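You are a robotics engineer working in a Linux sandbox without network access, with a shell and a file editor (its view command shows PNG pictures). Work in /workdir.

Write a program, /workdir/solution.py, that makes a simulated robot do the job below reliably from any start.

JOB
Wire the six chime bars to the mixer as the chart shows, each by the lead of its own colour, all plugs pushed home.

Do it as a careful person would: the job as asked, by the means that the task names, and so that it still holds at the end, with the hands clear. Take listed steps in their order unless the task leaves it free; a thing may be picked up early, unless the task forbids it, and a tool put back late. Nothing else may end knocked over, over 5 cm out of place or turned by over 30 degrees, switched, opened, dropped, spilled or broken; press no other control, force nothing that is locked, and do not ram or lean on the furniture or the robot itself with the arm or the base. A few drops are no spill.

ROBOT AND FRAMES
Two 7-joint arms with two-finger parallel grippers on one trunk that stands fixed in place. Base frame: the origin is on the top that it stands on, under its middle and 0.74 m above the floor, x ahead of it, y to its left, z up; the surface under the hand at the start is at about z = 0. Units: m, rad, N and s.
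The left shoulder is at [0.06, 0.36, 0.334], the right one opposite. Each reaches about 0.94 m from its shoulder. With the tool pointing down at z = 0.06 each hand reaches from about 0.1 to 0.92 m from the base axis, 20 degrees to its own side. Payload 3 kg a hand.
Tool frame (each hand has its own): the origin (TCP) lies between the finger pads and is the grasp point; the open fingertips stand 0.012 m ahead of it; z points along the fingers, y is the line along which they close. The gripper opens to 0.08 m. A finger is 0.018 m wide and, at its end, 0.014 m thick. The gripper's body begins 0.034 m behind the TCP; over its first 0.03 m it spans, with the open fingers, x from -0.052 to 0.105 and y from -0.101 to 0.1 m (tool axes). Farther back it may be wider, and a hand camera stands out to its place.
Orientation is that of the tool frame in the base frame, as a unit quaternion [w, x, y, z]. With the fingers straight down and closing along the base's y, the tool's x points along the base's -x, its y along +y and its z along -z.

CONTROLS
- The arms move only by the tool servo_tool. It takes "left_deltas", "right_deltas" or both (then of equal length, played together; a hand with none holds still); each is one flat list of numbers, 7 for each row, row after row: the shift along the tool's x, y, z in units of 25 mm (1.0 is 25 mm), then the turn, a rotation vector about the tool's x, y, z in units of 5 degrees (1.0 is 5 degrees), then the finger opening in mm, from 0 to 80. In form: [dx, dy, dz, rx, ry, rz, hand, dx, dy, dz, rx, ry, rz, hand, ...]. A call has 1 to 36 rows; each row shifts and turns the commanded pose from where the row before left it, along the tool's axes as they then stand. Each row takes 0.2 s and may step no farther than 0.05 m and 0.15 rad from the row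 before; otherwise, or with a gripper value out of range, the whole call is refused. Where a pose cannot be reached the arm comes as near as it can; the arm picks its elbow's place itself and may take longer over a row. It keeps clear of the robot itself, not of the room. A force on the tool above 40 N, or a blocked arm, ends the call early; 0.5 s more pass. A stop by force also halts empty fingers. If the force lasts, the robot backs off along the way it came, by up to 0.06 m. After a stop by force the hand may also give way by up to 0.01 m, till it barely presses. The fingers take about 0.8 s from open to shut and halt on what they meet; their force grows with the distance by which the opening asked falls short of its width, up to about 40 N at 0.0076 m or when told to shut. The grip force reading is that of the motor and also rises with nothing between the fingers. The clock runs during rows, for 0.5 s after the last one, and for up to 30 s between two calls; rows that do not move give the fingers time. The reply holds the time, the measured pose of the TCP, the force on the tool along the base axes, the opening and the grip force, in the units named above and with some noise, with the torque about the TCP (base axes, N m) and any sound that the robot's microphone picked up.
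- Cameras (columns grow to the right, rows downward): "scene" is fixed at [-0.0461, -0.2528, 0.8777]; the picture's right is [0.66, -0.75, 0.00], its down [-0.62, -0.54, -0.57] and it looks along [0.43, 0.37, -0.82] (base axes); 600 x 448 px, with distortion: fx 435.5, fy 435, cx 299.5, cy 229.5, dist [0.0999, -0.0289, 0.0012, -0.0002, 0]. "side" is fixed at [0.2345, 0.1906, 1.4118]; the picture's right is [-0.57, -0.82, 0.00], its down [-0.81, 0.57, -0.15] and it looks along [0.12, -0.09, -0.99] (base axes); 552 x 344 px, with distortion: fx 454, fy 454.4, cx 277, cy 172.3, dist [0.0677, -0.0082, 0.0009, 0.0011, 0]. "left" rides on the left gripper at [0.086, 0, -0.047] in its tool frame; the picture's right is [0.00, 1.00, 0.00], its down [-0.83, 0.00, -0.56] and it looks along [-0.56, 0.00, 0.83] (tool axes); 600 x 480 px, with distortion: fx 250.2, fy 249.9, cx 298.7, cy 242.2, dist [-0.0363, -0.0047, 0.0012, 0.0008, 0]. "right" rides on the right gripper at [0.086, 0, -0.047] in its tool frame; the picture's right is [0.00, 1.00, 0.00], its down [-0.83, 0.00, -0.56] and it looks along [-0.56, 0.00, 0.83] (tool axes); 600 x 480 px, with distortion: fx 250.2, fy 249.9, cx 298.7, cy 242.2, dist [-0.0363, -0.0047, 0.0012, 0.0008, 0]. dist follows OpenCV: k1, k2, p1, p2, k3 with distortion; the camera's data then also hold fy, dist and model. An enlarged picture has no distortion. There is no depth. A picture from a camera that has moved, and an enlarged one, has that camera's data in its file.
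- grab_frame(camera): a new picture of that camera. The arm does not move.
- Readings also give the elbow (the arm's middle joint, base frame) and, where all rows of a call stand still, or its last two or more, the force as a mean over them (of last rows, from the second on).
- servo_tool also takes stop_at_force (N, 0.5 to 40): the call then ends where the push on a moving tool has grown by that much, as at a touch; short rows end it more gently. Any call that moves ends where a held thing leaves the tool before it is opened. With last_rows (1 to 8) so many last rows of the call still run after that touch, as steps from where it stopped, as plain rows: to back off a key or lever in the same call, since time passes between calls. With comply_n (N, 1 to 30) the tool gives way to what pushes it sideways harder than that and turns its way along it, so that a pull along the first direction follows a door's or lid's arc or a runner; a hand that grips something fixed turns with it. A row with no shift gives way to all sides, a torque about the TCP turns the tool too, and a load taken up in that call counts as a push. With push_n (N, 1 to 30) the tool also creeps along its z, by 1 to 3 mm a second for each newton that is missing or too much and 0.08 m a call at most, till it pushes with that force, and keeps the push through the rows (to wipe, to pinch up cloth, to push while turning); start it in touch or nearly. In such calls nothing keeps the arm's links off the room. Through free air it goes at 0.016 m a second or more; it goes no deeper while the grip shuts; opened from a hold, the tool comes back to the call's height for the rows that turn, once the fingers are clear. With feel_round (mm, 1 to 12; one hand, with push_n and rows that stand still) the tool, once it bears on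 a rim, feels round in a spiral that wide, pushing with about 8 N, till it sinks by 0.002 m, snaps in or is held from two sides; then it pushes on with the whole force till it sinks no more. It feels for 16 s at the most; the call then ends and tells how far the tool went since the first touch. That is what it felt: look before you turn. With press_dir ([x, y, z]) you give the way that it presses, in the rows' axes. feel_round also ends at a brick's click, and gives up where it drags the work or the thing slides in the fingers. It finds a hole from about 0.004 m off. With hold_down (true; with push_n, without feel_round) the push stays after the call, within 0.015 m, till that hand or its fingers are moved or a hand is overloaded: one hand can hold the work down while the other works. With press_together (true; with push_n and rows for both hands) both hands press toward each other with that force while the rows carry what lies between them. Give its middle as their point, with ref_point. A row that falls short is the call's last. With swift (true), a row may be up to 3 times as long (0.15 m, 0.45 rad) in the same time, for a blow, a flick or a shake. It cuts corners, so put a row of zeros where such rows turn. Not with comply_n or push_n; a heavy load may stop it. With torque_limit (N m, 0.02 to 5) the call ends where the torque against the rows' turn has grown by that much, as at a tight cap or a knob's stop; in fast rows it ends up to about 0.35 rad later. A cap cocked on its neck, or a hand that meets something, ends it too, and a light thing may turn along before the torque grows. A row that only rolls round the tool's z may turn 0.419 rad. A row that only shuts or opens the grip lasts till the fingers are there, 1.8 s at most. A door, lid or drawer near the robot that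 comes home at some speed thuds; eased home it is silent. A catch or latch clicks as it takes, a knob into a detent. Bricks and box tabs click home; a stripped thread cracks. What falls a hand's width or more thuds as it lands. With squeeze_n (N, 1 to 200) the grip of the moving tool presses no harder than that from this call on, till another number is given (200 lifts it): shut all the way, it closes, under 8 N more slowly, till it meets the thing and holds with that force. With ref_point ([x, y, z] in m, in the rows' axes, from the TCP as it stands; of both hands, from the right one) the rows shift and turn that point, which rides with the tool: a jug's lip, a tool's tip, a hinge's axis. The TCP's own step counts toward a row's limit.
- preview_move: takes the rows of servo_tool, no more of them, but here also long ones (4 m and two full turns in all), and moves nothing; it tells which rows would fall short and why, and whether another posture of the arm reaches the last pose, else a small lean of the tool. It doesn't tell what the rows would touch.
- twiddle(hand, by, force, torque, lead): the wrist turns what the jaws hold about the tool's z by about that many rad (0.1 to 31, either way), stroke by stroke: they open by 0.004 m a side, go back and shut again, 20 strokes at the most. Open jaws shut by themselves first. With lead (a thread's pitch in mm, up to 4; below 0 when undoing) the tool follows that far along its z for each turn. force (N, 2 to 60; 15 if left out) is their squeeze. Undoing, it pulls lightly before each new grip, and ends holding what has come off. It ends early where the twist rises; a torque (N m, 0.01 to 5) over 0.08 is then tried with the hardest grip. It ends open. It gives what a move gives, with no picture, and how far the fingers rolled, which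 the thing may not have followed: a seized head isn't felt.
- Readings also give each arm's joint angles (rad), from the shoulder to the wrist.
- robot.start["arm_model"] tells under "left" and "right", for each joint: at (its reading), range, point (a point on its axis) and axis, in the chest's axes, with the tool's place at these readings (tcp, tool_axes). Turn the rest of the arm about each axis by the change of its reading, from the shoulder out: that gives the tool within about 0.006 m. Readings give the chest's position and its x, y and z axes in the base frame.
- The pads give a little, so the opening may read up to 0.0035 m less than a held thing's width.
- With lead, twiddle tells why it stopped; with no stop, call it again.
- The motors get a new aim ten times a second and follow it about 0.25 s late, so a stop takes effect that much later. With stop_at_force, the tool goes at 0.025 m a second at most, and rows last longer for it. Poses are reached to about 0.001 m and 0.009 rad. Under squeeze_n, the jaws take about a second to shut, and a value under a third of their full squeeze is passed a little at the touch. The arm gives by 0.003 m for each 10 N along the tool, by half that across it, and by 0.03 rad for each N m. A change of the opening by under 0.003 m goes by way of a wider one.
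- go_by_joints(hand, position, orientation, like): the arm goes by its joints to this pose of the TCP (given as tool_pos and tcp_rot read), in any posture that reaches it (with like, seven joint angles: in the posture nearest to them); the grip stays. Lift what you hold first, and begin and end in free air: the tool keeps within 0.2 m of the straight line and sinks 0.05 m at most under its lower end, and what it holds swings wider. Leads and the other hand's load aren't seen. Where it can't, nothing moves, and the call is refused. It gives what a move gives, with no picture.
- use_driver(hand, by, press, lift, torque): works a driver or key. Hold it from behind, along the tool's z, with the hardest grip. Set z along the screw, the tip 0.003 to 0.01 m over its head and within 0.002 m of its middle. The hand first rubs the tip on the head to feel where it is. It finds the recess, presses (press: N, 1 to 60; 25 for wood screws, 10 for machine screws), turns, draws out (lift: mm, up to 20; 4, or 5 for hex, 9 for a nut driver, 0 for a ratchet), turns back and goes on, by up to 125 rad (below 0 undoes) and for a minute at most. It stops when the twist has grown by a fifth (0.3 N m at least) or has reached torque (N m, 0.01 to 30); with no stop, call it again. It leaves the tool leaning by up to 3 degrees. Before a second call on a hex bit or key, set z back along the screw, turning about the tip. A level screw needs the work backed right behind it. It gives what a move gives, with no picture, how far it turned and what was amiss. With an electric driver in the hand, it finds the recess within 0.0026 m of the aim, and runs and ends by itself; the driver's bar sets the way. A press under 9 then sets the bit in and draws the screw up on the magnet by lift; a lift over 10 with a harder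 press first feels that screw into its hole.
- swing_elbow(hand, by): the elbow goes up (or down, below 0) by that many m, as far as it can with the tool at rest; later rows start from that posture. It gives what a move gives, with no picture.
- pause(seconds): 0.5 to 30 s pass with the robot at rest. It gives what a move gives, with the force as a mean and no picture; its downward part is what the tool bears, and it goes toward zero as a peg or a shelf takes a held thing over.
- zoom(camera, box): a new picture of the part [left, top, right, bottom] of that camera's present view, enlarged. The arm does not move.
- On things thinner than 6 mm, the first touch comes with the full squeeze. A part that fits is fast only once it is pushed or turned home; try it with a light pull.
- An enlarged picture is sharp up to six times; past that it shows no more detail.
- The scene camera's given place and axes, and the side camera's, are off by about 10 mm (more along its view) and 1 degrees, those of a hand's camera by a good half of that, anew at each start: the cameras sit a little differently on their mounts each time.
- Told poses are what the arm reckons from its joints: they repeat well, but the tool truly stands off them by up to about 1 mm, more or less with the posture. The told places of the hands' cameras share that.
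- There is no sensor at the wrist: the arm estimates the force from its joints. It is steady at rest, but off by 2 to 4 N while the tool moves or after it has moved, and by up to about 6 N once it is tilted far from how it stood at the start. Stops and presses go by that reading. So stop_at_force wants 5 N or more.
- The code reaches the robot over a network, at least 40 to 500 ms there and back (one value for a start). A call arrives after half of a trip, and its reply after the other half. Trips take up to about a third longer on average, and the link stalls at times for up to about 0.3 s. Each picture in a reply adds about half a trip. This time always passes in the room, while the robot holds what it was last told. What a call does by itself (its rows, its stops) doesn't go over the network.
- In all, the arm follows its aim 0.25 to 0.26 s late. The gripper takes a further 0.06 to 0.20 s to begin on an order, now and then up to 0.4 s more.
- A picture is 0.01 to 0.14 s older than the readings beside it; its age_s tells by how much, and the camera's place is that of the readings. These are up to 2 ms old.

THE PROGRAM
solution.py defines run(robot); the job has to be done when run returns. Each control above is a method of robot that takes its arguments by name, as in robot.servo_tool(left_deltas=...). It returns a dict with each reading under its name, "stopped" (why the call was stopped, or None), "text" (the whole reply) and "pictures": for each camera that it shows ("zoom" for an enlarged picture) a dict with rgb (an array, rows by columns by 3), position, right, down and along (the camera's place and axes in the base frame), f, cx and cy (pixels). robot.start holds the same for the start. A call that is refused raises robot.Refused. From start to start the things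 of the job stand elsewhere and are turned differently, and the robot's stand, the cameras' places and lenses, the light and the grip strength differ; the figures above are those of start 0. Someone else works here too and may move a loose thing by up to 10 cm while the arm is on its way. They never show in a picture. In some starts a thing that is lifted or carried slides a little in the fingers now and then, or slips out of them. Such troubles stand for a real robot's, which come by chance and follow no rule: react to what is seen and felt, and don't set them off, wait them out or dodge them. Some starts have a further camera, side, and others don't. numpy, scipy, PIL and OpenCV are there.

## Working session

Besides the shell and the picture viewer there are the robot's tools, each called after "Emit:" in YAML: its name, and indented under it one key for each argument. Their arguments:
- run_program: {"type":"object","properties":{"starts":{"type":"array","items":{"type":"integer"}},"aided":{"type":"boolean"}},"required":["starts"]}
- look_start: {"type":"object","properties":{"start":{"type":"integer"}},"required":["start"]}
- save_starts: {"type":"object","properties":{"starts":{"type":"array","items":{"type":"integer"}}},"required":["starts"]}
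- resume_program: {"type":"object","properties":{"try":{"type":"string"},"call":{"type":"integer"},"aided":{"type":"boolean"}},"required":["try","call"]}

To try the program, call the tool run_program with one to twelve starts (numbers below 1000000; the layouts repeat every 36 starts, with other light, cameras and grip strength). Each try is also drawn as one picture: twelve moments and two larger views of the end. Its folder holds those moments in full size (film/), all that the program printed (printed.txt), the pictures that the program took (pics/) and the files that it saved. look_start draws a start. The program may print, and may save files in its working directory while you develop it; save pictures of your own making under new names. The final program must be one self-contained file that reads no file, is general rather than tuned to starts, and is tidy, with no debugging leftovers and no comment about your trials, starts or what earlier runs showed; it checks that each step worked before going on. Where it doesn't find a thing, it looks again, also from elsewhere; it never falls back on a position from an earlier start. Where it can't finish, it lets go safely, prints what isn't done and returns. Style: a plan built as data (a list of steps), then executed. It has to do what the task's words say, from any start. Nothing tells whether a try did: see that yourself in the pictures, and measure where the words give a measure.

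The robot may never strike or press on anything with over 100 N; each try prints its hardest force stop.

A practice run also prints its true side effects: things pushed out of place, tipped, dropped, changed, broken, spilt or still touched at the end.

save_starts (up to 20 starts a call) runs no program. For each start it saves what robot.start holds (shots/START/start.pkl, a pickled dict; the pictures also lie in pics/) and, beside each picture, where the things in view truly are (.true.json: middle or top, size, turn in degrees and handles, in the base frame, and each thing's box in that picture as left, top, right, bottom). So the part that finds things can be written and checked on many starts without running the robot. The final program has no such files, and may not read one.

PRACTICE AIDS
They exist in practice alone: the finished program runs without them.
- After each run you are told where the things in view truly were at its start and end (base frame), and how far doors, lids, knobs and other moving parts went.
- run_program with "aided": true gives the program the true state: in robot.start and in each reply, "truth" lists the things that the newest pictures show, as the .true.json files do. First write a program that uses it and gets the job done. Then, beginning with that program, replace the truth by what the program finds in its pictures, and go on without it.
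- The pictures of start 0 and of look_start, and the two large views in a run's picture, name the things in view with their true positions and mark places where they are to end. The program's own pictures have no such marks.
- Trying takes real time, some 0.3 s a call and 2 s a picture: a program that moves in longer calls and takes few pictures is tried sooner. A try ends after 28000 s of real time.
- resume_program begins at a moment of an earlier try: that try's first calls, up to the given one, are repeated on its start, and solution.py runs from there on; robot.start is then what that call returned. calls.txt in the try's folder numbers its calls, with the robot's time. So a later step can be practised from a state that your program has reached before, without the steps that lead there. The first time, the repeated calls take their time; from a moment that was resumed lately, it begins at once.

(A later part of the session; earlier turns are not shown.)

```bash
cd /workdir; cat src/d_row.py src/e_leads.py
```

```text
# ---------------------------------------------------------------- the row and the chart

def search_row(view, gain):
    """The row's place from the colours of its bars and its dark mixer, and how well it fits (0 to 1)."""
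    labels = paint_labels(view.rgb, gain)
    dark = ((view.rgb * gain).max(2) < 0.42) & (labels < 0)
    maps = np.stack([labels == k for k in range(6)] + [dark, ~dark & (labels < 0)]).astype(np.float32)
    model = [(u, v + side * across, z, k) for k, v in enumerate(BAR_V) for side in (-1, 1)
             for u, across, z in ((0, 0.012, 0.03), (0, 0.012, 0.048), (0.07, 0.02, 0.055))]
    model += [(u, v, ROW_TOP, 6) for u in (0.036, 0.066) for v in (-0.105, -0.07, 0, 0.07, 0.105)]
    model += [(0.004, v, 0, 7) for v in (-0.137, 0.137)] + [(0.115, v, ROW_TOP, 7) for v in (-0.04, 0, 0.04)]
    model = np.array(model)
    height, width = labels.shape
    best, fit = np.array([0.45, 0.0, 0.0]), 0.0
    for reach, step, blur in (((0.22, 0.4, 1.1), (0.015, 0.015, 0.06), 4.0), ((0.03, 0.03, 0.1), (0.003, 0.003, 0.01), 1.2)):
        soft = ndimage.gaussian_filter(maps, (0, blur, blur))
        xs, ys, yaws = (b + np.arange(-r, r + s / 2, s) for b, r, s in zip(best, reach, step))
        origins = np.stack(np.meshgrid(xs, ys, [0.0]), -1).reshape(-1, 1, 3)
        fit = 0.0
        for yaw in yaws:
            pixels = view.project(origins + model[:, :3] @ turn([0, 0, yaw]).T).round().astype(int)
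            i, j = pixels[..., 0].clip(0, width - 1), pixels[..., 1].clip(0, height - 1)
            inside = (i == pixels[..., 0]) & (j == pixels[..., 1])
            score = (soft[model[:, 3].astype(int), j, i] * inside).mean(1)
            if score.max() > fit:
                best, fit = np.r_[origins[score.argmax(), 0, :2], yaw], score.max()
    return Row(*best), fit


def mixer_marks(row):
    return {"lamp": row.to_base(LAMP_U, INPUT_V, ROW_TOP), "ring": row.to_base(0.0, INPUT_V, SOCKET_Z)}


def mixer_corners(row):
    return row.to_base(*np.meshgrid([-0.015, 0.085], [-0.125, 0.125], [0.015, ROW_TOP]))


def sight_marks(view, row):
    """The pixels of the mixer's lamps and socket rings, as (view, kind, index, pixel)."""
    ahead, left = row.axes[:, 0], row.axes[:, 1]
    sightings = []
    for kind, down, normal in (("lamp", ahead, UP), ("ring", UP, -ahead)):
        marks = mixer_marks(row)[kind]
        if unit(view.at - marks.mean(0)) @ normal < 0.4:
            continue
        step, reach = 0.0005, 0.04
        points = plane_points(marks.mean(0), left, down, (-0.15, 0.15), (-0.055, 0.055), step)
        scores = ndimage.maximum_filter(mark_scores(view, points, step, kind), 7)
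        n, best = int(reach / step), (0.0, None)
        for slant in np.arange(-0.08, 0.081, 0.02):
            for scale in (0.94, 0.97, 1.0, 1.03, 1.06):
                offsets = np.c_[INPUT_V * scale, INPUT_V * slant]
                cells = ((offsets + [0.15, 0.055]) / step).round().astype(int)
                total = sum(scores[j - n:j + n + 1, i - n:i + n + 1] for i, j in cells) / 6
                shift, score = best_peak(total)
                if score > best[0]:
                    best = score, offsets + (shift - n) * step
        if best[0] < 0.5:
            continue
        for index, (across, along) in enumerate(best[1]):
            found = find_mark(view, marks.mean(0) + across * left + along * down, left, down, kind, 0.004)
            if found is not None:
                sightings.append((view, kind, index, view.project(found)))
    return sightings


def fit_cameras(sightings, row, mounts):
    """The row's place and both cameras' mounts that explain the sightings, and the sightings' errors."""
    views = list({id(s[0]): s[0] for s in sightings}.values())

    def errors(x):
        marks = mixer_marks(Row(*x[:3]))
        for view in views:
            view.remount(x[3:9] if view.hand == "left" else x[9:])
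        return np.array([view.project(marks[kind][index]) - pixel for view, kind, index, pixel in sightings])

    spread = np.tile([0.007] * 3 + [0.01] * 3, 2)
    start = np.r_[row.x, row.y, row.yaw, mounts["left"], mounts["right"]]
    x = least_squares(lambda x: np.r_[errors(x).ravel(), 0.5 * x[3:] / spread], start, x_scale=0.01, loss="soft_l1").x
    return Row(*x[:3]), {"left": x[3:9], "right": x[9:]}, np.linalg.norm(errors(x), axis=1)


def glyph(ink):
    """A figure cut out of its picture, stretched to a standard size and normalised."""
    rows, columns = np.nonzero(ink > 0.5)
    cut = ink[rows.min():rows.max() + 1, columns.min():columns.max() + 1].astype(np.float32)
    shape = cv2.GaussianBlur(cv2.resize(cut, (24, 32), interpolation=cv2.INTER_AREA), (0, 0), 1.0).ravel()
    return unit(shape - shape.mean() + 1e-9)


def mixer_figures(view, row):
    """The figures 1 to 6 that are printed over the mixer's inputs."""
    figures = []
    for v in INPUT_V:
        points = plane_points(row.to_base(0, v, 0.0535), -row.axes[:, 1], -UP, (-0.011, 0.011), (-0.0088, 0.011), 0.00025)
        grey = view.sample(points).min(2).astype(np.float32)
        low, high = np.percentile(grey, [30, 95])
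        ink = np.clip((grey - low) / max(high - low, 1.0), 0, 1)
        parts, count = ndimage.label(ink > 0.5)
        if not count:
            raise Setback("the mixer's figures can't be seen")
        largest = parts == 1 + np.bincount(parts.ravel())[1:].argmax()
        figures.append(glyph(ink * ndimage.binary_dilation(largest, iterations=2)))
    return np.array(figures)


def chart_points(row, step):
    """A grid on a plane that leans behind the mixer as the chart does."""
    up_the_board = row.axes @ [np.sin(0.35), 0, np.cos(0.35)]
    return plane_points(row.to_base(0.15, 0, 0.08), -row.axes[:, 1], -up_the_board, (-0.26, 0.26), (-0.3, 0.02), step)


def read_chart(view, gain, row, figures):
    """For each colour the mixer input (0 to 5) that its line on the chart leads to."""
    image = view.sample(chart_points(row, 0.0005))
    labels = paint_labels(image, gain)
    grey = image.max(2).astype(np.float32)
    paper = cv2.morphologyEx(grey, cv2.MORPH_CLOSE, np.ones((31, 31), np.uint8))
    ink = np.clip((paper - grey) / (0.7 * paper + 1), 0, 1) * (labels < 0)
    _, parts, boxes, _ = cv2.connectedComponentsWithStats((ink > 0.5).astype(np.uint8))
    fits = []
    for k, colour in enumerate(COLOURS):
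        count, tags, stats, _ = cv2.connectedComponentsWithStats((labels == k).astype(np.uint8))
        if count < 2:
            raise Setback(f"no {colour} line on the chart")
        rows, columns = np.nonzero(tags == 1 + (stats[1:, 2] * (stats[1:, 4] > 2000)).argmax())
        edge, level = columns.max(), np.mean(np.percentile(rows, [5, 95]))
        last = None
        for part in np.argsort(boxes[:, 0]):
            x, y, w, h, _ = boxes[part]
            if 22 < h < 80 and w < 3 * h and edge - 3 <= x < edge + (260 if last is None else 45) and abs(y + h / 2 - level) < h / 3:
                last, edge, level = part, x + w, y + h / 2
        if last is None:
            raise Setback(f"no text at the chart's {colour} line")
        fits.append(figures @ glyph(ink * ndimage.binary_dilation(parts == last, iterations=2)))
    fits = np.array(fits)
    inputs = linear_sum_assignment(-fits)[1]
    if fits[np.arange(6), inputs].min() < 0.6 or np.any(fits.argmax(1) != inputs):
        raise Setback("the chart's figures are unclear")
    return dict(zip(COLOURS, inputs.tolist()))



# ---------------------------------------------------------------- the leads

@dataclass
class Plug:
    """A plug by the middle of its barrel and the direction of its pin."""
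    colour: int
    centre: np.ndarray
    axis: np.ndarray
    score: float = 1.0

    @property
    def yaw(self):
        return float(np.arctan2(self.axis[1], self.axis[0]))

    @property
    def rise(self):
        return float(np.arcsin(self.axis[2]))

    def point(self, ahead):
        return self.centre + np.multiply.outer(ahead, self.axis)

    def corners(self, back, front, half):
        """The corners of a box round a stretch of the plug's axis."""
        aside = unit(np.cross(UP, self.axis))
        return np.array([self.point(s) + a * aside + b * np.cross(self.axis, aside)
                         for s in (back, front) for a in (-half, half) for b in (-half, half)])

    def into(self, pose):
        """The plug in the tool frame of a pose."""
        return replace(self, centre=(self.centre - pose[0]) @ pose[1], axis=self.axis @ pose[1])

    def out_of(self, pose):
        """A plug of the tool frame in the base frame."""
        return replace(self, centre=pose[0] + pose[1] @ self.centre, axis=pose[1] @ self.axis)


def silhouette(view, points, grow):
    """Mask of the pixels that a convex body with these corners covers."""
    mask = np.zeros(view.rgb.shape[:2], np.uint8)
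    hull = cv2.convexHull(np.clip(view.project(np.reshape(points, (-1, 3))), -9999, 9999).round().astype(np.int32))
    cv2.fillConvexPoly(mask, hull, 1)
    cv2.polylines(mask, [hull], True, 1, 2 * grow + 1)
    return mask > 0


def lead_labels(view, gain, row, seated):
    """Colour labels of a view without the painted bars and the seated plugs."""
    labels = paint_labels(view.rgb, gain)
    for k, v in enumerate(BAR_V):
        box = row.to_base(*np.meshgrid([0, ROW_DEPTH], [v - BAR_HALF, v + BAR_HALF], [0, 0.056]))
        labels[silhouette(view, box, 2) & (labels == k)] = -1
    for plug in seated:
        labels[silhouette(view, plug.corners(-0.02, 0.018, 0.008), 2) & (labels == plug.colour)] = -1
    return labels


def barrel_template(angle):
    """Masks of a barrel seen from above and of the strips beside it, on a millimetre grid."""
    j, i = np.mgrid[-24:25, -24:25]
    along, across = np.abs(j * np.cos(angle) + i * np.sin(angle)), np.abs(i * np.cos(angle) - j * np.sin(angle))
    body = np.clip(18 - along, 0, 1) * np.clip(7 - across, 0, 1)
    beside = np.clip(18 - along, 0, 1) * np.clip(across - 8.5, 0, 1) * np.clip(13.5 - across, 0, 1)
    return (body / body.sum()).astype(np.float32), (beside / beside.sum()).astype(np.float32)


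class Table:
    """The leads as some views show them, on a millimetre grid of the row's frame (rows u, columns v)."""
    STEP = 0.001
    ANGLES = np.radians(np.arange(0, 180, 5))
    TEMPLATES = [barrel_template(angle) for angle in ANGLES]

    def __init__(self, row, views, gain, seated, us, vs, level=None):
        self.row, self.corner = row, np.array([us[0], vs[0]])
        u, v = np.meshgrid(np.arange(*us, self.STEP), np.arange(*vs, self.STEP), indexing="ij")
        on_row = (u > 0.004) & (np.abs(v) < ROW_HALF + 0.04)
        self.height = np.where(on_row, ROW_TOP + BARREL_RADIUS, 0.006) if level is None else np.full(u.shape, level)
        points = row.to_base(u, v, self.height)
        self.labels = np.full(u.shape, -1, np.int8)
        self.bright = np.zeros(u.shape, np.float32)
        self.seen = np.zeros(u.shape, bool)
        for view in views:
            fresh = view.shows(points) & ~self.seen
            self.labels[fresh] = view.sample(points, lead_labels(view, gain, row, seated), cv2.INTER_NEAREST)[fresh]
            self.bright[fresh] = (view.sample(points) * gain).max(2)[fresh]
            self.seen |= fresh
        self.plugs = [plug for colour in range(6) for plug in self.find_plugs(colour)]

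    def cells(self, points):
        cells = ((self.row.to_row(points)[..., :2] - self.corner) / self.STEP).round().astype(int)
        return cells[..., 0].clip(0, self.seen.shape[0] - 1), cells[..., 1].clip(0, self.seen.shape[1] - 1)

    def place(self, j, i):
        u, v = self.corner + self.STEP * np.array([j, i])
        return self.row.to_base(u, v, self.height[int(round(j)), int(round(i))] + 0.001)

    def find_plugs(self, colour):
        """The barrels of a colour, the best fitting first."""
        own = np.pad(self.labels == colour, 50).astype(np.float32)
        hidden = np.pad((self.labels >= 0) & (self.labels != colour), 50).astype(np.float32)
        thick = cv2.blur(own, (11, 11)) > 0.72
        plugs = []
        for j, i in cv2.connectedComponentsWithStats(thick.astype(np.uint8))[3][1:, ::-1].round().astype(int):
            part = np.s_[j - 40:j + 41, i - 40:i + 41]
            scores = np.array([cv2.matchTemplate(own[part] + 0.6 * hidden[part], body, cv2.TM_CCORR)
                               - 0.7 * cv2.matchTemplate(own[part], beside, cv2.TM_CCORR) for body, beside in self.TEMPLATES])
            weights = np.clip(scores - scores.max() + 0.03, 0, None)
            k, dj, di = np.nonzero(weights)
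            weights = weights[k, dj, di]
            angle = np.angle(np.sum(weights * np.exp(2j * self.ANGLES[k]))) / 2
            at = np.array([j - 66 + np.average(dj, weights=weights), i - 66 + np.average(di, weights=weights)])
            if scores.max() > 0.6 and np.all((at >= 0) & (at < np.array(self.seen.shape) - 1)):
                plug = Plug(colour, self.place(*at), heading(self.row.yaw + angle), float(scores.max()))
                plugs.append(max((plug, replace(plug, axis=-plug.axis)), key=self.tail_score))
        plugs.sort(key=lambda plug: plug.centre[2] * 4 - plug.score - 0.2 * self.tail_score(plug))
        return [p for n, p in enumerate(plugs) if all(np.linalg.norm(p.centre - q.centre) > 0.016 for q in plugs[:n])][:2]

    def strip(self, plug, ahead, aside):
        """The cells of a rectangle that is laid out along a plug."""
        along = heading(plug.yaw)
        return self.cells(plane_points(plug.centre, along, np.cross(UP, along), ahead, aside, self.STEP))

    def clutter(self, plug, ahead, aside):
        """How many square millimetres of such a rectangle other leads cover."""
        labels = self.labels[self.strip(plug, ahead, aside)]
        return np.sum((labels >= 0) & (labels != plug.colour))

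    def others(self, plug):
        return [other for other in self.plugs if other is not plug]

    def trace(self, plug):
        """Points a centimetre apart along a plug's cable, as far as it can be followed."""
        cells = np.argwhere(self.labels == plug.colour)
        painted = self.row.to_base(*(self.corner + self.STEP * cells).T, CABLE_RADIUS)
        points, way = [np.r_[plug.point(-0.028)[:2], CABLE_RADIUS]], -heading(plug.yaw)
        while len(points) < 36:
            offsets = painted - points[-1]
            distance = np.linalg.norm(offsets, axis=1)
            for steps in (1, 2, 3, 4):
                near = (np.abs(distance - 0.01 * steps) < 0.003) & (offsets @ way > (0.7 + 0.04 * steps) * distance)
                if near.sum() > 5:
                    break
            else:
                break
            step = unit(np.median(offsets[near], axis=0))
            points += [points[-1] + 0.01 * (k + 1) * step for k in range(steps)]
            way = unit(way + 2 * step)
        return np.array(points)

    def tail_score(self, plug):
        """How much the rear end of a barrel looks like one: a black sleeve, then its cable."""
        sleeve = self.strip(plug, (-0.026, -0.019), (-0.003, 0.003))
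        dark = np.clip((0.4 - self.bright[sleeve]) / 0.2, 0, 1) * self.seen[sleeve] * (self.labels[sleeve] < 0)
        cable = self.labels[self.strip(plug, (-0.046, -0.030), (-0.005, 0.005))] == plug.colour
        return dark.mean() + cable.any(0).mean()


def paint_edges(plug, view, held):
    """Where a view shows the plug's paint end: points, their tangents, and the ways that lead off the paint.

    On a held plug the stretch in the fingers' shade is left out."""
    sight = view.at - plug.centre
    behind = -sight @ plug.axis
    toward = unit(sight + behind * plug.axis)
    half, radius = BARREL_LENGTH / 2 - 0.0005, BARREL_RADIUS - 0.0001
    edge = np.arccos(min(0.99, radius / (sight @ toward)))
    stations = np.array([-0.0155, -0.014, 0.0135, 0.0155]) if held else np.linspace(-half, half, 14)[1:-1]
    marks = [(s, radius, side * edge, 0, 1) for side in (-1, 1) for s in stations]
    for end in (-half, half):
        facing = -behind / end > 1
        arc = np.linspace(edge, 2 * np.pi - edge, 17) if facing else np.linspace(-edge, edge, 13)
        marks += [(end, radius, angle, np.sign(end), 1) for angle in arc[1:-1] if not facing or abs(np.sin(angle)) > 0.7]
    if behind > 0.04:
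        marks += [(-BARREL_LENGTH / 2, RELIEF_RADIUS, angle, 1e-3, -1) for angle in np.linspace(-1.7, 1.7, 11)]
        marks += [(-BARREL_LENGTH / 2 - RELIEF_LENGTH, CABLE_RADIUS, angle, 1, 1) for angle in np.linspace(-1.0, 1.0, 7)]
    s, r, angle, lengthwise, outward = np.array(marks).T[..., None]
    radial = np.cos(angle) * toward + np.sin(angle) * np.cross(plug.axis, toward)
    tangents = np.where(lengthwise != 0, np.cross(plug.axis, radial), plug.axis)
    return plug.point(s[:, 0]) + r * radial, tangents, outward * radial + lengthwise * plug.axis


def paint_image(rgb, gain, colour):
    """Four channels: the picture with its shades lifted, and how much of a lead colour each pixel holds."""
    image = rgb.astype(np.float32) * gain
    hsv = cv2.cvtColor(cv2.GaussianBlur(image, (0, 0), 1.0), cv2.COLOR_RGB2HSV)
    off = np.abs((hsv[..., 0] - HUES[colour] + 180) % 360 - 180)
    near = np.clip((17 if colour < 3 else 45) - off, 0, 6) / 6
    vivid = np.clip((hsv[..., 1] - SATURATIONS[colour]) / 0.25 + 0.6, 0, 1)
    return np.dstack([np.sqrt(image), near * vivid * np.clip(hsv[..., 1] * hsv[..., 2] / 0.04 - 1, 0, 1)]).astype(np.float32)


def match_edges(plug, view, image, reach, held):
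    """The plug's edge points that the picture shows within reach, their pixels and normals, and how many were sought."""
    points, tangents, outward = paint_edges(plug, view, held)
    pixels = view.project(points)
    normals = (view.project(points + 1e-4 * tangents) - pixels) @ [[0, 1], [-1, 0]]
    away = np.sign(np.sum(normals * (view.project(points + 1e-4 * outward) - pixels), 1))
    normals *= (away / (np.linalg.norm(normals, axis=1) + 1e-12))[:, None]
    scale = view.focal[0] / np.linalg.norm(plug.centre - view.at)
    offsets = np.arange(-reach - 0.0015, reach + 0.0015, 0.00005)
    probes = np.clip(pixels[:, None] + normals[:, None] * offsets[:, None] * scale, -9, 9999).astype(np.float32)
    profile = cv2.remap(image, probes[..., 0], probes[..., 1], cv2.INTER_LINEAR, borderMode=cv2.BORDER_REPLICATE)

    def step(values, n):
        return ndimage.correlate1d(values, np.r_[np.ones(n), 0, -np.ones(n)] / n, axis=1, mode="nearest")[:, 30:-30]

    offsets = offsets[30:-30]
    strength = np.clip(step(profile[..., 3], 26) / 0.4, 0, 1) * np.linalg.norm(step(profile[..., :3], 9), axis=2)
    best = (strength * (1 - 0.3 * (offsets / reach) ** 2)).argmax(1)
    found = (strength[np.arange(len(best)), best] > 0.06) & view.shows(points)
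    edges = pixels + normals * (offsets[best] * scale)[:, None]
    return points[found], edges[found], normals[found] / scale, len(points)


def fit_plug(prior, views, gain, spread, slides=(0.0,), held=False):
    """The plug that best fits the paint's edges in the views; its score is the share of those edges that was found.

    spread gives the likely errors of the prior: ahead, aside, up, in yaw and in rise.
    The search begins at each of the slides along the plug."""
    images = [paint_image(view.rgb, gain, prior.colour) for view in views]
    aside = unit(np.cross(UP, prior.axis))
    frame, spread = np.array([prior.axis, aside, np.cross(prior.axis, aside)]), np.array(spread)

    def posed(x):
        return prior.centre + x[:3] @ frame, turn(x[3] * frame[2] - x[4] * frame[1])

    def fit_from(x):
        for reach in (0.005, 0.003, 0.002, 0.0012):
            centre, spin = posed(x)
            plug = replace(prior, centre=centre, axis=spin @ prior.axis)
            edges = [match_edges(plug, view, image, reach, held) for view, image in zip(views, images)]

            def errors(x):
                new_centre, new_spin = posed(x)
                return np.concatenate([np.sum((view.project((points - centre) @ spin @ new_spin.T + new_centre) - pixels) * normals, 1)
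                                       for view, (points, pixels, normals, _) in zip(views, edges)])

            for _ in range(5):
                error = errors(x)
                slope = np.array([(errors(x + 0.01 * nudge) - error) / 0.01 for nudge in np.diag(spread)])
                weighted = slope / ((reach / 4) ** 2 + error ** 2)
                x = x - spread * np.linalg.solve(weighted @ slope.T + np.eye(5), weighted @ error + x / spread)
        centre, spin = posed(x)
        return Plug(prior.colour, centre, spin @ prior.axis, float(np.sum(np.abs(errors(x)) < 0.0005) / sum(e[3] for e in edges)))

    return max((fit_from(np.array([slide, 0, 0, 0, 0.0])) for slide in slides), key=lambda plug: plug.score)
```

```bash
cd /workdir; cat src/f_scene.py src/g_room.py src/h_sort.py
```

```text
# ---------------------------------------------------------------- looking round

class Workplace:
    """What the robot knows of the table, and the ways in which it finds that out."""

    def __init__(self, robot):
        self.rig = Rig(robot)
        self.row = self.inputs = self.table = None
        self.hand = None
        self.sightings, self.seated = [], {}

    def raise_hands(self):
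        for hand in HANDS:
            at, axes = self.rig.pose(hand)
            self.rig.move(hand, (np.r_[at[:2], max(at[2] + 0.03, 0.40)], axes))

    def find_row(self):
        """Both hands look down from over the table; where the row isn't in view, they look from farther back."""
        rig = self.rig
        order = HANDS if rig.pose("left")[0][1] + rig.pose("right")[0][1] < 0 else HANDS[::-1]
        for x, y, z, pitch in ((0.36, 0.2, 0.42, -0.15), (0.34, 0.26, 0.55, 0.0), (0.40, 0.17, 0.5, -0.3)):
            for hand in order:
                rig.swing_to(hand, np.array([x, y * SIDE[hand], z]), attitude(0, pitch))
            rig.settle()
            found = []
            for hand in HANDS:
                view = rig.look(hand)
                rig.gain[hand] = white_gain(view.rgb[:260])
                found.append((*search_row(view, rig.gain[hand]), hand))
            self.row, fit, hand = max(found, key=lambda f: f[1])
            if fit > 0.6 and self.sight_mixer(hand, 15) >= 4:
                return
        raise Setback("the row of bars wasn't found")

    def sight_mixer(self, hand, margin=8):
        """Refines the row's place and the cameras' mounts by one more picture; tells how many marks it added."""
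        view = self.rig.zoom(hand, mixer_corners(self.row), margin)
        new = sight_marks(view, self.row)
        while len(new) >= 4:
            row, mounts, errors = fit_cameras(self.sightings + new, self.row, self.rig.mount)
            if errors.max() < 3.5:
                self.row, self.rig.mount, self.sightings = row, mounts, self.sightings + new
                return len(new)
            new.pop(int(errors[len(self.sightings):].argmax()))
        return 0

    def park(self, hand):
        """Holds an arm up high, out of the other's way."""
        foot = self.rig.chain[hand].points[0] * [1, 1, 0]
        spot = foot + [0.38, 0, 0.85], attitude(0, 0.9)
        self.rise(hand)
        if np.linalg.norm(self.rig.pose(hand)[0] - spot[0]) > 0.02 and not self.rig.swing_to(hand, *spot):
            self.travel(hand, (foot + [0.32, 0, 0.5], attitude(0)))
            self.travel(hand, spot)

    def rise(self, hand, height=0.14):
        if self.rig.aim[hand][0][2] < height - 0.005:
            self.rig.move(hand, raised(self.rig.aim[hand], height))

    def travel(self, hand, pose):
        rig = self.rig
        easy = rig.chain[hand].eased(pose)
        if rig.swing_to(hand, *easy) and np.allclose(easy[0], pose[0]) and np.allclose(easy[1], pose[1]):
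            return
        if not rig.move(hand, *rig.arc(hand, pose)):
            raise Setback(f"the {hand} hand didn't get to {np.round(pose[0], 2)}")

    def go(self, hand, pose):
        """Brings a hand to a pose in free air, with the other one out of its way."""
        if self.hand != hand:
            self.park(OTHER[hand])
            self.hand = hand
        self.rise(hand)
        self.travel(hand, pose)

    def calibrate(self, hand):
        """Looks at the mixer from several sides, until the camera's mount is known."""
        good = 0
        for distance, yaw, elevation in ((0.27, -0.65, 50), (0.25, 0.55, 45), (0.23, 0, 36), (0.28, -0.3, 42), (0.28, 0.3, 55)):
            pose = view_pose(self.row.to_base(0.02, 0, 0.045), distance, self.row.yaw + yaw * SIDE[hand], elevation)
            if self.rig.chain[hand].solve(*pose) is not None:
                self.go(hand, pose)
                self.rig.settle()
                good += self.sight_mixer(hand) >= 9
            if good == 3:
                return
        if good < 2:
            raise Setback(f"the {hand} camera couldn't be calibrated")

    def read_chart(self):
        for hand, yaw in ((self.hand, 0.0), (self.hand, 0.25), (OTHER[self.hand], -0.25)):
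            try:
                self.go(hand, view_pose(self.row.to_base(0.02, 0, 0.045), 0.23, self.row.yaw + yaw, 36))
                self.rig.settle()
                figures = mixer_figures(self.rig.zoom(hand, mixer_corners(self.row)), self.row)
                self.go(hand, view_pose(self.row.to_base(0.2, 0, 0.2), 0.42, self.row.yaw + yaw, 30, 12))
                self.rig.settle()
                view = self.rig.zoom(hand, chart_points(self.row, 0.02))
                self.inputs = read_chart(view, self.rig.gain[hand], self.row, figures)
                return
            except Setback as setback:
                print(setback)
        raise Setback("the chart couldn't be read")

    def survey(self, across=0.0, hand=None):
        """Maps the leads from high over the table."""
        hand, row = hand or self.hand, self.row
        poses = [view_pose(row.to_base(-0.17, across, 0), 0.43, row.yaw + yaw, 88, 14) for yaw in (0, np.pi)]
        poses = [pose for pose in poses if self.rig.chain[hand].solve(*pose) is not None]
        if not poses:
            raise Setback(f"the {hand} hand can't get over the table")
        self.go(hand, min(poses, key=lambda pose: abs(self.rig.chain[hand].solve(*pose)[6] - self.rig.joints(hand)[6])))
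        self.rig.settle()
        views = [self.rig.zoom(hand, row.to_base(*np.meshgrid([-0.37, 0.115], [across - 0.02 * side, across + 0.46 * side], [0])))
                 for side in (1, -1)]
        self.rig.gain[hand] = white_gain(np.stack([view.rgb for view in views]))
        self.table = Table(row, views, self.rig.gain[hand], self.seated.values(), (-0.46, 0.11), (-0.68, 0.68))
        return self.table


# ---------------------------------------------------------------- room for the hand

HAND_BODY = np.array(
    [(x, y, z) for y in np.linspace(-0.101, 0.101, 27)
     for x, z in ((-0.033, -0.064), (-0.03, -0.048), (-0.026, -0.034), (0, -0.034), (0.026, -0.034), (0.03, -0.048), (0.033, -0.064))]
    + [(x, y, z) for y in np.linspace(-0.03, 0.03, 5)
       for x, z in ((-0.055, -0.065), (-0.055, -0.05), (-0.04, -0.05), (0.06, -0.04), (0.085, -0.034), (0.108, -0.04))])
ROW_BOXES = np.array([[(0, -MIXER_HALF, -1), (MIXER_DEPTH, MIXER_HALF, ROW_TOP)]]
                     + [[(0, v - BAR_HALF, -1), (ROW_DEPTH, v + BAR_HALF, ROW_TOP)] for v in BAR_V])


def finger_points(opening):
    """Points on the fingers' edges, in the tool frame."""
    return np.array([(x, side * (opening / 2 + y), z) for x in (-FINGER_HALF_WIDTH, FINGER_HALF_WIDTH) for side in (-1, 1)
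                     for y in (0, FINGER_THICK) for z in (FINGERTIP, 0, -0.012, -0.024)])


def row_distance(row, points):
    """How near the points come to the mixer and the bars."""
    points = row.to_row(points)[:, None]
    outside = np.maximum(ROW_BOXES[:, 0] - points, points - ROW_BOXES[:, 1])
    return (np.linalg.norm(np.maximum(outside, 0), axis=2) + np.minimum(outside.max(2), 0)).min()


def clear_of_row(row, pose, opening):
    body, fingers = (pose[0] + points @ pose[1].T for points in (HAND_BODY, finger_points(opening)))
    return body[:, 2].min() > 0.017 and row_distance(row, body) > 0.003 and row_distance(row, fingers) > 0.001


def within_reach(rig, hand, pose):
    """Whether the arm gets the hand into that pose, with room beside the trunk and the arms' bases."""
    body = (pose[0] + HAND_BODY @ pose[1].T)[:, :2]
    neck = (pose[0] - np.outer([0.12, WRIST_LENGTH], pose[1][:, 2]))[:, :2]
    posts = [(rig.chain[h].points[0, :2], 0.094, 0.182) for h in HANDS] + [(rig.reading["chest position"][:2], 0.075, 0.155)]
    return 0.266 < rig.chain[hand].bearing(pose)[0] < 0.785 and all(
        np.linalg.norm(body - at, axis=1).min() > near and np.linalg.norm(neck - at, axis=1).min() > far for at, near, far in posts)


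@dataclass
class Option:
    """A way to set the fingers down: the hand's pose and opening, and how awkward that is."""
    pose: tuple
    opening: float
    cost: float


def plug_spine(plug):
    """Points along a plug, with its radius at each."""
    ahead = np.arange(-BARREL_LENGTH / 2 - RELIEF_LENGTH, BARREL_LENGTH / 2 + PIN_LENGTH, 0.002)
    return plug.point(ahead), np.where(np.abs(ahead) < BARREL_LENGTH / 2 - 0.002, BARREL_RADIUS, 0.0045)


def finger_gap(plugs, pose, opening):
    """How far these plugs keep from the fingers and from the space between them."""
    half, gap = np.array([FINGER_HALF_WIDTH, opening / 2 + FINGER_THICK]), 1.0
    for plug in plugs:
        if np.linalg.norm(plug.centre - pose[0]) < 0.12:
            points, radii = plug_spine(plug)
            local = (points - pose[0]) @ pose[1]
            outside = np.c_[np.abs(local[:, :2]) - half, local[:, 2] - FINGERTIP]
            gap = min(gap, (np.linalg.norm(np.maximum(outside, 0), axis=1) - radii).min())
    return gap


def tip_pose(point, yaw, pitch, edge=0.0):
    """The pose with the fingertips' middle (or the edge that far ahead of it) over point, and their lowest part at its height."""
    axes = attitude(yaw, pitch)
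    offset = axes @ [-edge, 0, FINGERTIP]
    return point - np.r_[offset[:2], FINGERTIP * axes[2, 2] - FINGER_HALF_WIDTH * abs(axes[2, 0])], axes


def find_grips(table, plug, others):
    """The grips that leave room for the fingers beside a plug and for the hand beside the row, the best first."""
    floor = ROW_TOP if plug.centre[2] > ROW_TOP else 0.0
    rise = np.clip(plug.rise, -0.3, 0.3) if abs(plug.rise) > 0.1 else 0.0
    grips = []
    for shift in (-0.005, -0.009, -0.001, -0.013, 0.003):
        span = (shift - FINGER_HALF_WIDTH - 0.001, shift + FINGER_HALF_WIDTH + 0.001)
        if table.clutter(plug, span, (-0.003, 0.003)) > 12:
            continue
        for opening in (0.024, 0.019):
            outer = opening / 2 + FINGER_THICK + 0.001
            crowded = table.clutter(plug, span, (-outer, -0.007)) + table.clutter(plug, span, (0.007, outer)) > 14
            tips = max(floor + (0.0038 if crowded else 0.0018), plug.point(shift)[2] - 0.005)
            for lean in (0.0, 0.12, 0.24):
                pose = tip_pose(np.r_[plug.point(shift)[:2], tips], plug.yaw, rise + lean)
                gap = finger_gap(others, pose, opening)
                if gap > -0.001 and clear_of_row(table.row, pose, opening):
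                    cost = abs(shift + 0.005) / 0.008 + crowded + 0.4 * (opening < 0.02) + 4 * lean + max(0, 1 - gap / 0.002)
                    grips.append(Option(pose, opening, cost))
                    break
    return sorted(grips, key=lambda grip: grip.cost)


def find_pinches(table, plug, others):
    """The ways to pinch a plug's cable, the best first."""
    points, pinches = table.trace(plug), []
    for k in range(2, min(len(points) - 2, 28)):
        stretch = Plug(plug.colour, points[k], unit(points[k - 2] - points[k + 2]))
        if table.clutter(stretch, (-0.012, 0.012), (-0.005, 0.005)) > 8:
            continue
        crowded = table.clutter(stretch, (-0.011, 0.011), (-0.022, 0.022)) > 14
        pose = tip_pose(np.r_[points[k, :2], 0.001], stretch.yaw, 0.0)
        if finger_gap(others, pose, 0.014) > 0.001 and clear_of_row(table.row, pose, 0.014):
            pinches.append(Option(pose, 0.014, 0.12 * k + 4 * crowded))
    return sorted(pinches, key=lambda pinch: pinch.cost)


def find_strokes(table, plug, others):
    """The ways to set the shut fingers down between a lead and the row, at its plug or its cable, the best first."""
    row, (spine, radii), cable = table.row, plug_spine(plug), table.trace(plug)
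    stations = [(plug.point(s), 0.0062, abs(s + 0.004) / 0.025) for s in (-0.004, -0.014, 0.007, -0.026, 0.02, 0.032)]
    stations += [(point, 0.001, 2.5 + 0.15 * k) for k, point in enumerate(cable[:24]) if k > 1]
    lead = np.r_[row.to_row(spine) + np.outer(radii, [1, 0, 0]), row.to_row(cable) + [CABLE_RADIUS, 0, 0]]
    strokes = []
    for point, height, cost in stations:
        u, v, _ = row.to_row(point)
        beside = lead[(np.abs(lead[:, 1] - v) < FINGER_THICK + 0.002) & (np.abs(lead[:, 0] - u) < 0.04)]
        for flipped, leans in ((0, (0.0, 0.13, 0.25)), (1, (0.2, 0.35, 0.5, 0.6, 0.68))):
            entries = [(lean + (0.006 - room) / 0.004, tip_pose(row.to_base(beside[:, 0].max() + room, v, height), row.yaw + flipped * np.pi,
                                                                lean * (1 - 2 * flipped), FINGER_HALF_WIDTH * (2 * flipped - 1)))
                       for lean in leans for room in (0.006, 0.003, 0.001, -0.002) if room > 0 or height > 0.005]
            entries = sorted(entries, key=lambda entry: entry[0])
            fitting = ((extra, pose) for extra, pose in entries if finger_gap(others, pose, 0.0) > -0.001 and clear_of_row(row, pose, 0.0))
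            strokes += [Option(pose, 0.0, cost + extra) for extra, pose in islice(fitting, 2)]
    return sorted(strokes, key=lambda stroke: stroke.cost)


def rake_goals(row, plugs):
    """For each plug on the table how far it has to go from the row, so that the hand can take them all, the outermost first."""
    goals = []
    for plug in sorted((p for p in plugs if p.centre[2] < ROW_TOP), key=lambda p: -row.to_row(p.centre)[0]):
        pose = tip_pose(np.r_[plug.point(-0.005)[:2], 0.002], plug.yaw, 0.0)
        need = next(d for d in np.arange(0, 0.4, 0.002) if clear_of_row(row, shifted(pose, (0.002 - d) * row.axes[:, 0]), 0.024))
        u, v, _ = row.to_row(plug.centre)
        for inner, inner_need in goals:
            inner_u, inner_v, _ = row.to_row(inner.centre)
            if inner_need > 0 and inner.colour != plug.colour and abs(v - inner_v) < 0.2:
                need = max(need, u - inner_u + inner_need + (0.031 if abs(v - inner_v) < 0.06 else 0.024))
        goals.append((plug, need + 0.005 if need > 0.001 else 0.0))
    return [(plug, need) for plug, need in goals[::-1] if need > 0]


# ---------------------------------------------------------------- bringing plugs within reach

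class Sorter(Workplace):
    """Rakes and drags leads to where their plugs can be taken."""

    def __init__(self, robot):
        super().__init__(robot)
        self.tried = []

    def choose(self, kind, options, suits):
        """The best (hand, option) that suits; what was tried before at the same spot counts against it."""
        ranked = []
        for option in options:
            for hand in HANDS:
                radius, _, twist = self.rig.chain[hand].bearing(option.pose)
                repeats = sum(1.5 + 1.5 * (h == hand) for k, h, at in self.tried if k == kind and np.linalg.norm(at - option.pose[0]) < 0.012)
                strain = 12 * max(0, 0.3 - radius, radius - 0.74) + max(0, SIDE[hand] * twist - 2.0)
                ranked.append((option.cost + repeats + strain + 0.4 * (hand != self.hand), hand, option))
        for cost, hand, option in sorted(ranked, key=lambda entry: entry[0]):
            if cost < 9 and within_reach(self.rig, hand, option.pose) and suits(hand, option):
                return hand, option
        return None

    def set_down(self, hand, pose):
        """Lowers the fingertips to a pose near the table, or till they meet something; tells by how much they fell short."""
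        rig = self.rig
        if not rig.move(hand, shifted(pose, 0.02 * UP), stride=0.03, rest=1):
            raise Setback(f"the {hand} hand didn't get down to the table")
        if not rig.move(hand, pose, stride=0.005, stop_at_force=8) and np.linalg.norm((rig.pose(hand)[0] - pose[0])[:2]) > 0.004:
            raise Setback(f"the {hand} hand was held off its place")
        return rig.pose(hand)[0][2] - pose[0][2]

    def touch_table(self, hand, pose):
        """Sets the fingertips down just over the table, or over what they meet."""
        self.set_down(hand, shifted(pose, -0.003 * UP))
        self.rig.move(hand, raised(pose, self.rig.pose(hand)[0][2] + 0.0009))

    def rake(self, plug, distance):
        """Pushes a plug, or its cable, away from the row with the shut fingers; tells whether there was a way to."""
        rig, outward = self.rig, -self.row.axes[:, 0]
        reach = self.row.to_row(plug.centre)[0] - distance + BARREL_RADIUS

        def push(stroke):
            edge = self.row.to_row(stroke.pose[0] + finger_points(0.0)[::4] @ stroke.pose[1].T)
            low = edge[:, 2].min() < 0.003
            return low, np.clip(edge[:, 0].min() - reach, 0.012, 0.055 if low else 0.15) * outward

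        def suits(hand, stroke):
            end = shifted(stroke.pose, push(stroke)[1])
            return within_reach(rig, hand, end) and all(
                rig.chain[hand].solve(*pose) is not None for pose in (stroke.pose, end, raised(stroke.pose, 0.14)))

        choice = self.choose("rake", find_strokes(self.table, plug, self.table.others(plug)), suits)
        if choice is None:
            return False
        hand, stroke = choice
        self.tried.append(("rake", hand, stroke.pose[0]))
        low, shift = push(stroke)
        LOG('rake', hand, plug, stroke, shift, self)
        self.go(hand, raised(stroke.pose, 0.14))
        rig.opening[hand] = 0
        rig.move(hand, raised(stroke.pose, 0.07), rest=2)
        (self.touch_table if low else self.set_down)(hand, stroke.pose)
        rig.move(hand, shifted(rig.aim[hand], shift), stride=0.006, stop_at_force=15)
        rig.move(hand, shifted(rig.aim[hand], 0.004 * (UP - outward)), raised(rig.aim[hand], 0.14))
        return True

    def clear_strip(self):
        """Rakes the leads out of the strip before the row in which the hand has no room, keeping them apart."""
        for _ in range(30):
            if not any(self.rake(plug, need) for plug, need in rake_goals(self.row, self.survey().plugs)):
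                return

    def drag(self, plug, takeable, anchor):
        """Pinches a plug's cable and draws the plug to where it is takeable; tells whether there was a way to.

        anchor is where the cable's other end is fast, or None."""
        rig, table, along = self.rig, self.table, heading(plug.yaw)
        shifts = [-back * along + aside * np.cross(UP, along) for back in np.arange(-0.02, 0.31, 0.02) for aside in np.arange(-0.1, 0.11, 0.02)]
        shifts = sorted(shifts, key=lambda shift: np.linalg.norm(shift + 0.04 * along) + abs(np.cross(along, shift)[2]))

        def lands_well(shift):
            return all(takeable(replace(plug, centre=plug.centre * [1, 1, 0] + shift + slip * along + BARREL_RADIUS * UP, axis=along))
                       for slip in (0, 0.012, -0.012))

        shifts = list(islice(filter(lands_well, (s for s in shifts if np.linalg.norm(s) > 0.025)), 8))

        def fitting_shift(hand, pinch):
            slack = CABLE_LENGTH - np.linalg.norm(pinch.pose[0] - plug.centre)
            ends = ((shift, shifted(pinch.pose, shift)) for shift in shifts)
            return next((shift for shift, end in ends if within_reach(rig, hand, end) and clear_of_row(self.row, end, 0.02)
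                         and (anchor is None or np.linalg.norm(end[0] - anchor) < max(slack, np.linalg.norm(pinch.pose[0] - anchor)))), None)

        choice = self.choose("drag", find_pinches(table, plug, table.others(plug)), lambda *choice: fitting_shift(*choice) is not None)
        if choice is None:
            return False
        hand, pinch = choice
        self.tried.append(("drag", hand, pinch.pose[0]))
        shift = fitting_shift(hand, pinch)
        LOG('drag', hand, plug, pinch, shift, self)
        self.go(hand, raised(pinch.pose, 0.14))
        rig.opening[hand] = 1000 * pinch.opening
        self.touch_table(hand, self.centre_on_cable(hand, pinch.pose, plug.colour))
        rig.move(hand, opening=0, rest=3)
        print('  pinch %.4f %.4f' % (rig.width(hand), rig.pose(hand)[0][2] - FINGERTIP))
        if not 0.0008 < rig.width(hand) < 0.006:
            raise Setback(f"the fingers didn't get the {COLOURS[plug.colour]} cable")
        start = rig.aim[hand]
        end = shifted(start, shift)
        rig.move(hand, shifted(start, 0.02 * UP), shifted(end, 0.02 * UP), stride=0.01, stop_at_force=12)
        rig.move(hand, shifted(rig.aim[hand], -0.012 * UP), stride=0.006, stop_at_force=8)
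        rig.move(hand, opening=14, rest=2)
        self.rise(hand)
        return True

    def centre_on_cable(self, hand, pose, colour):
        """The pose, moved sideways to where a close look shows the cable."""
        self.rig.move(hand, rest=2)
        stretch = Plug(colour, np.r_[pose[0][:2], CABLE_RADIUS], heading(yaw_of(pose[1])))
        view = self.rig.zoom(hand, stretch.corners(-0.03, 0.03, 0.03))
        aside = np.cross(UP, stretch.axis)
        points = plane_points(stretch.centre, aside, stretch.axis, (-0.015, 0.015), (-0.008, 0.008), 0.0005)
        share = (view.sample(points, paint_labels(view.rgb, self.rig.gain[hand]), cv2.INTER_NEAREST) == colour).mean(0)
        share = ndimage.gaussian_filter1d(share, 3)
        if share.max() < 0.4:
            raise Setback(f"the {COLOURS[colour]} cable isn't where it was seen")
        return shifted(pose, (0.0005 * share.argmax() - 0.015) * aside)
```

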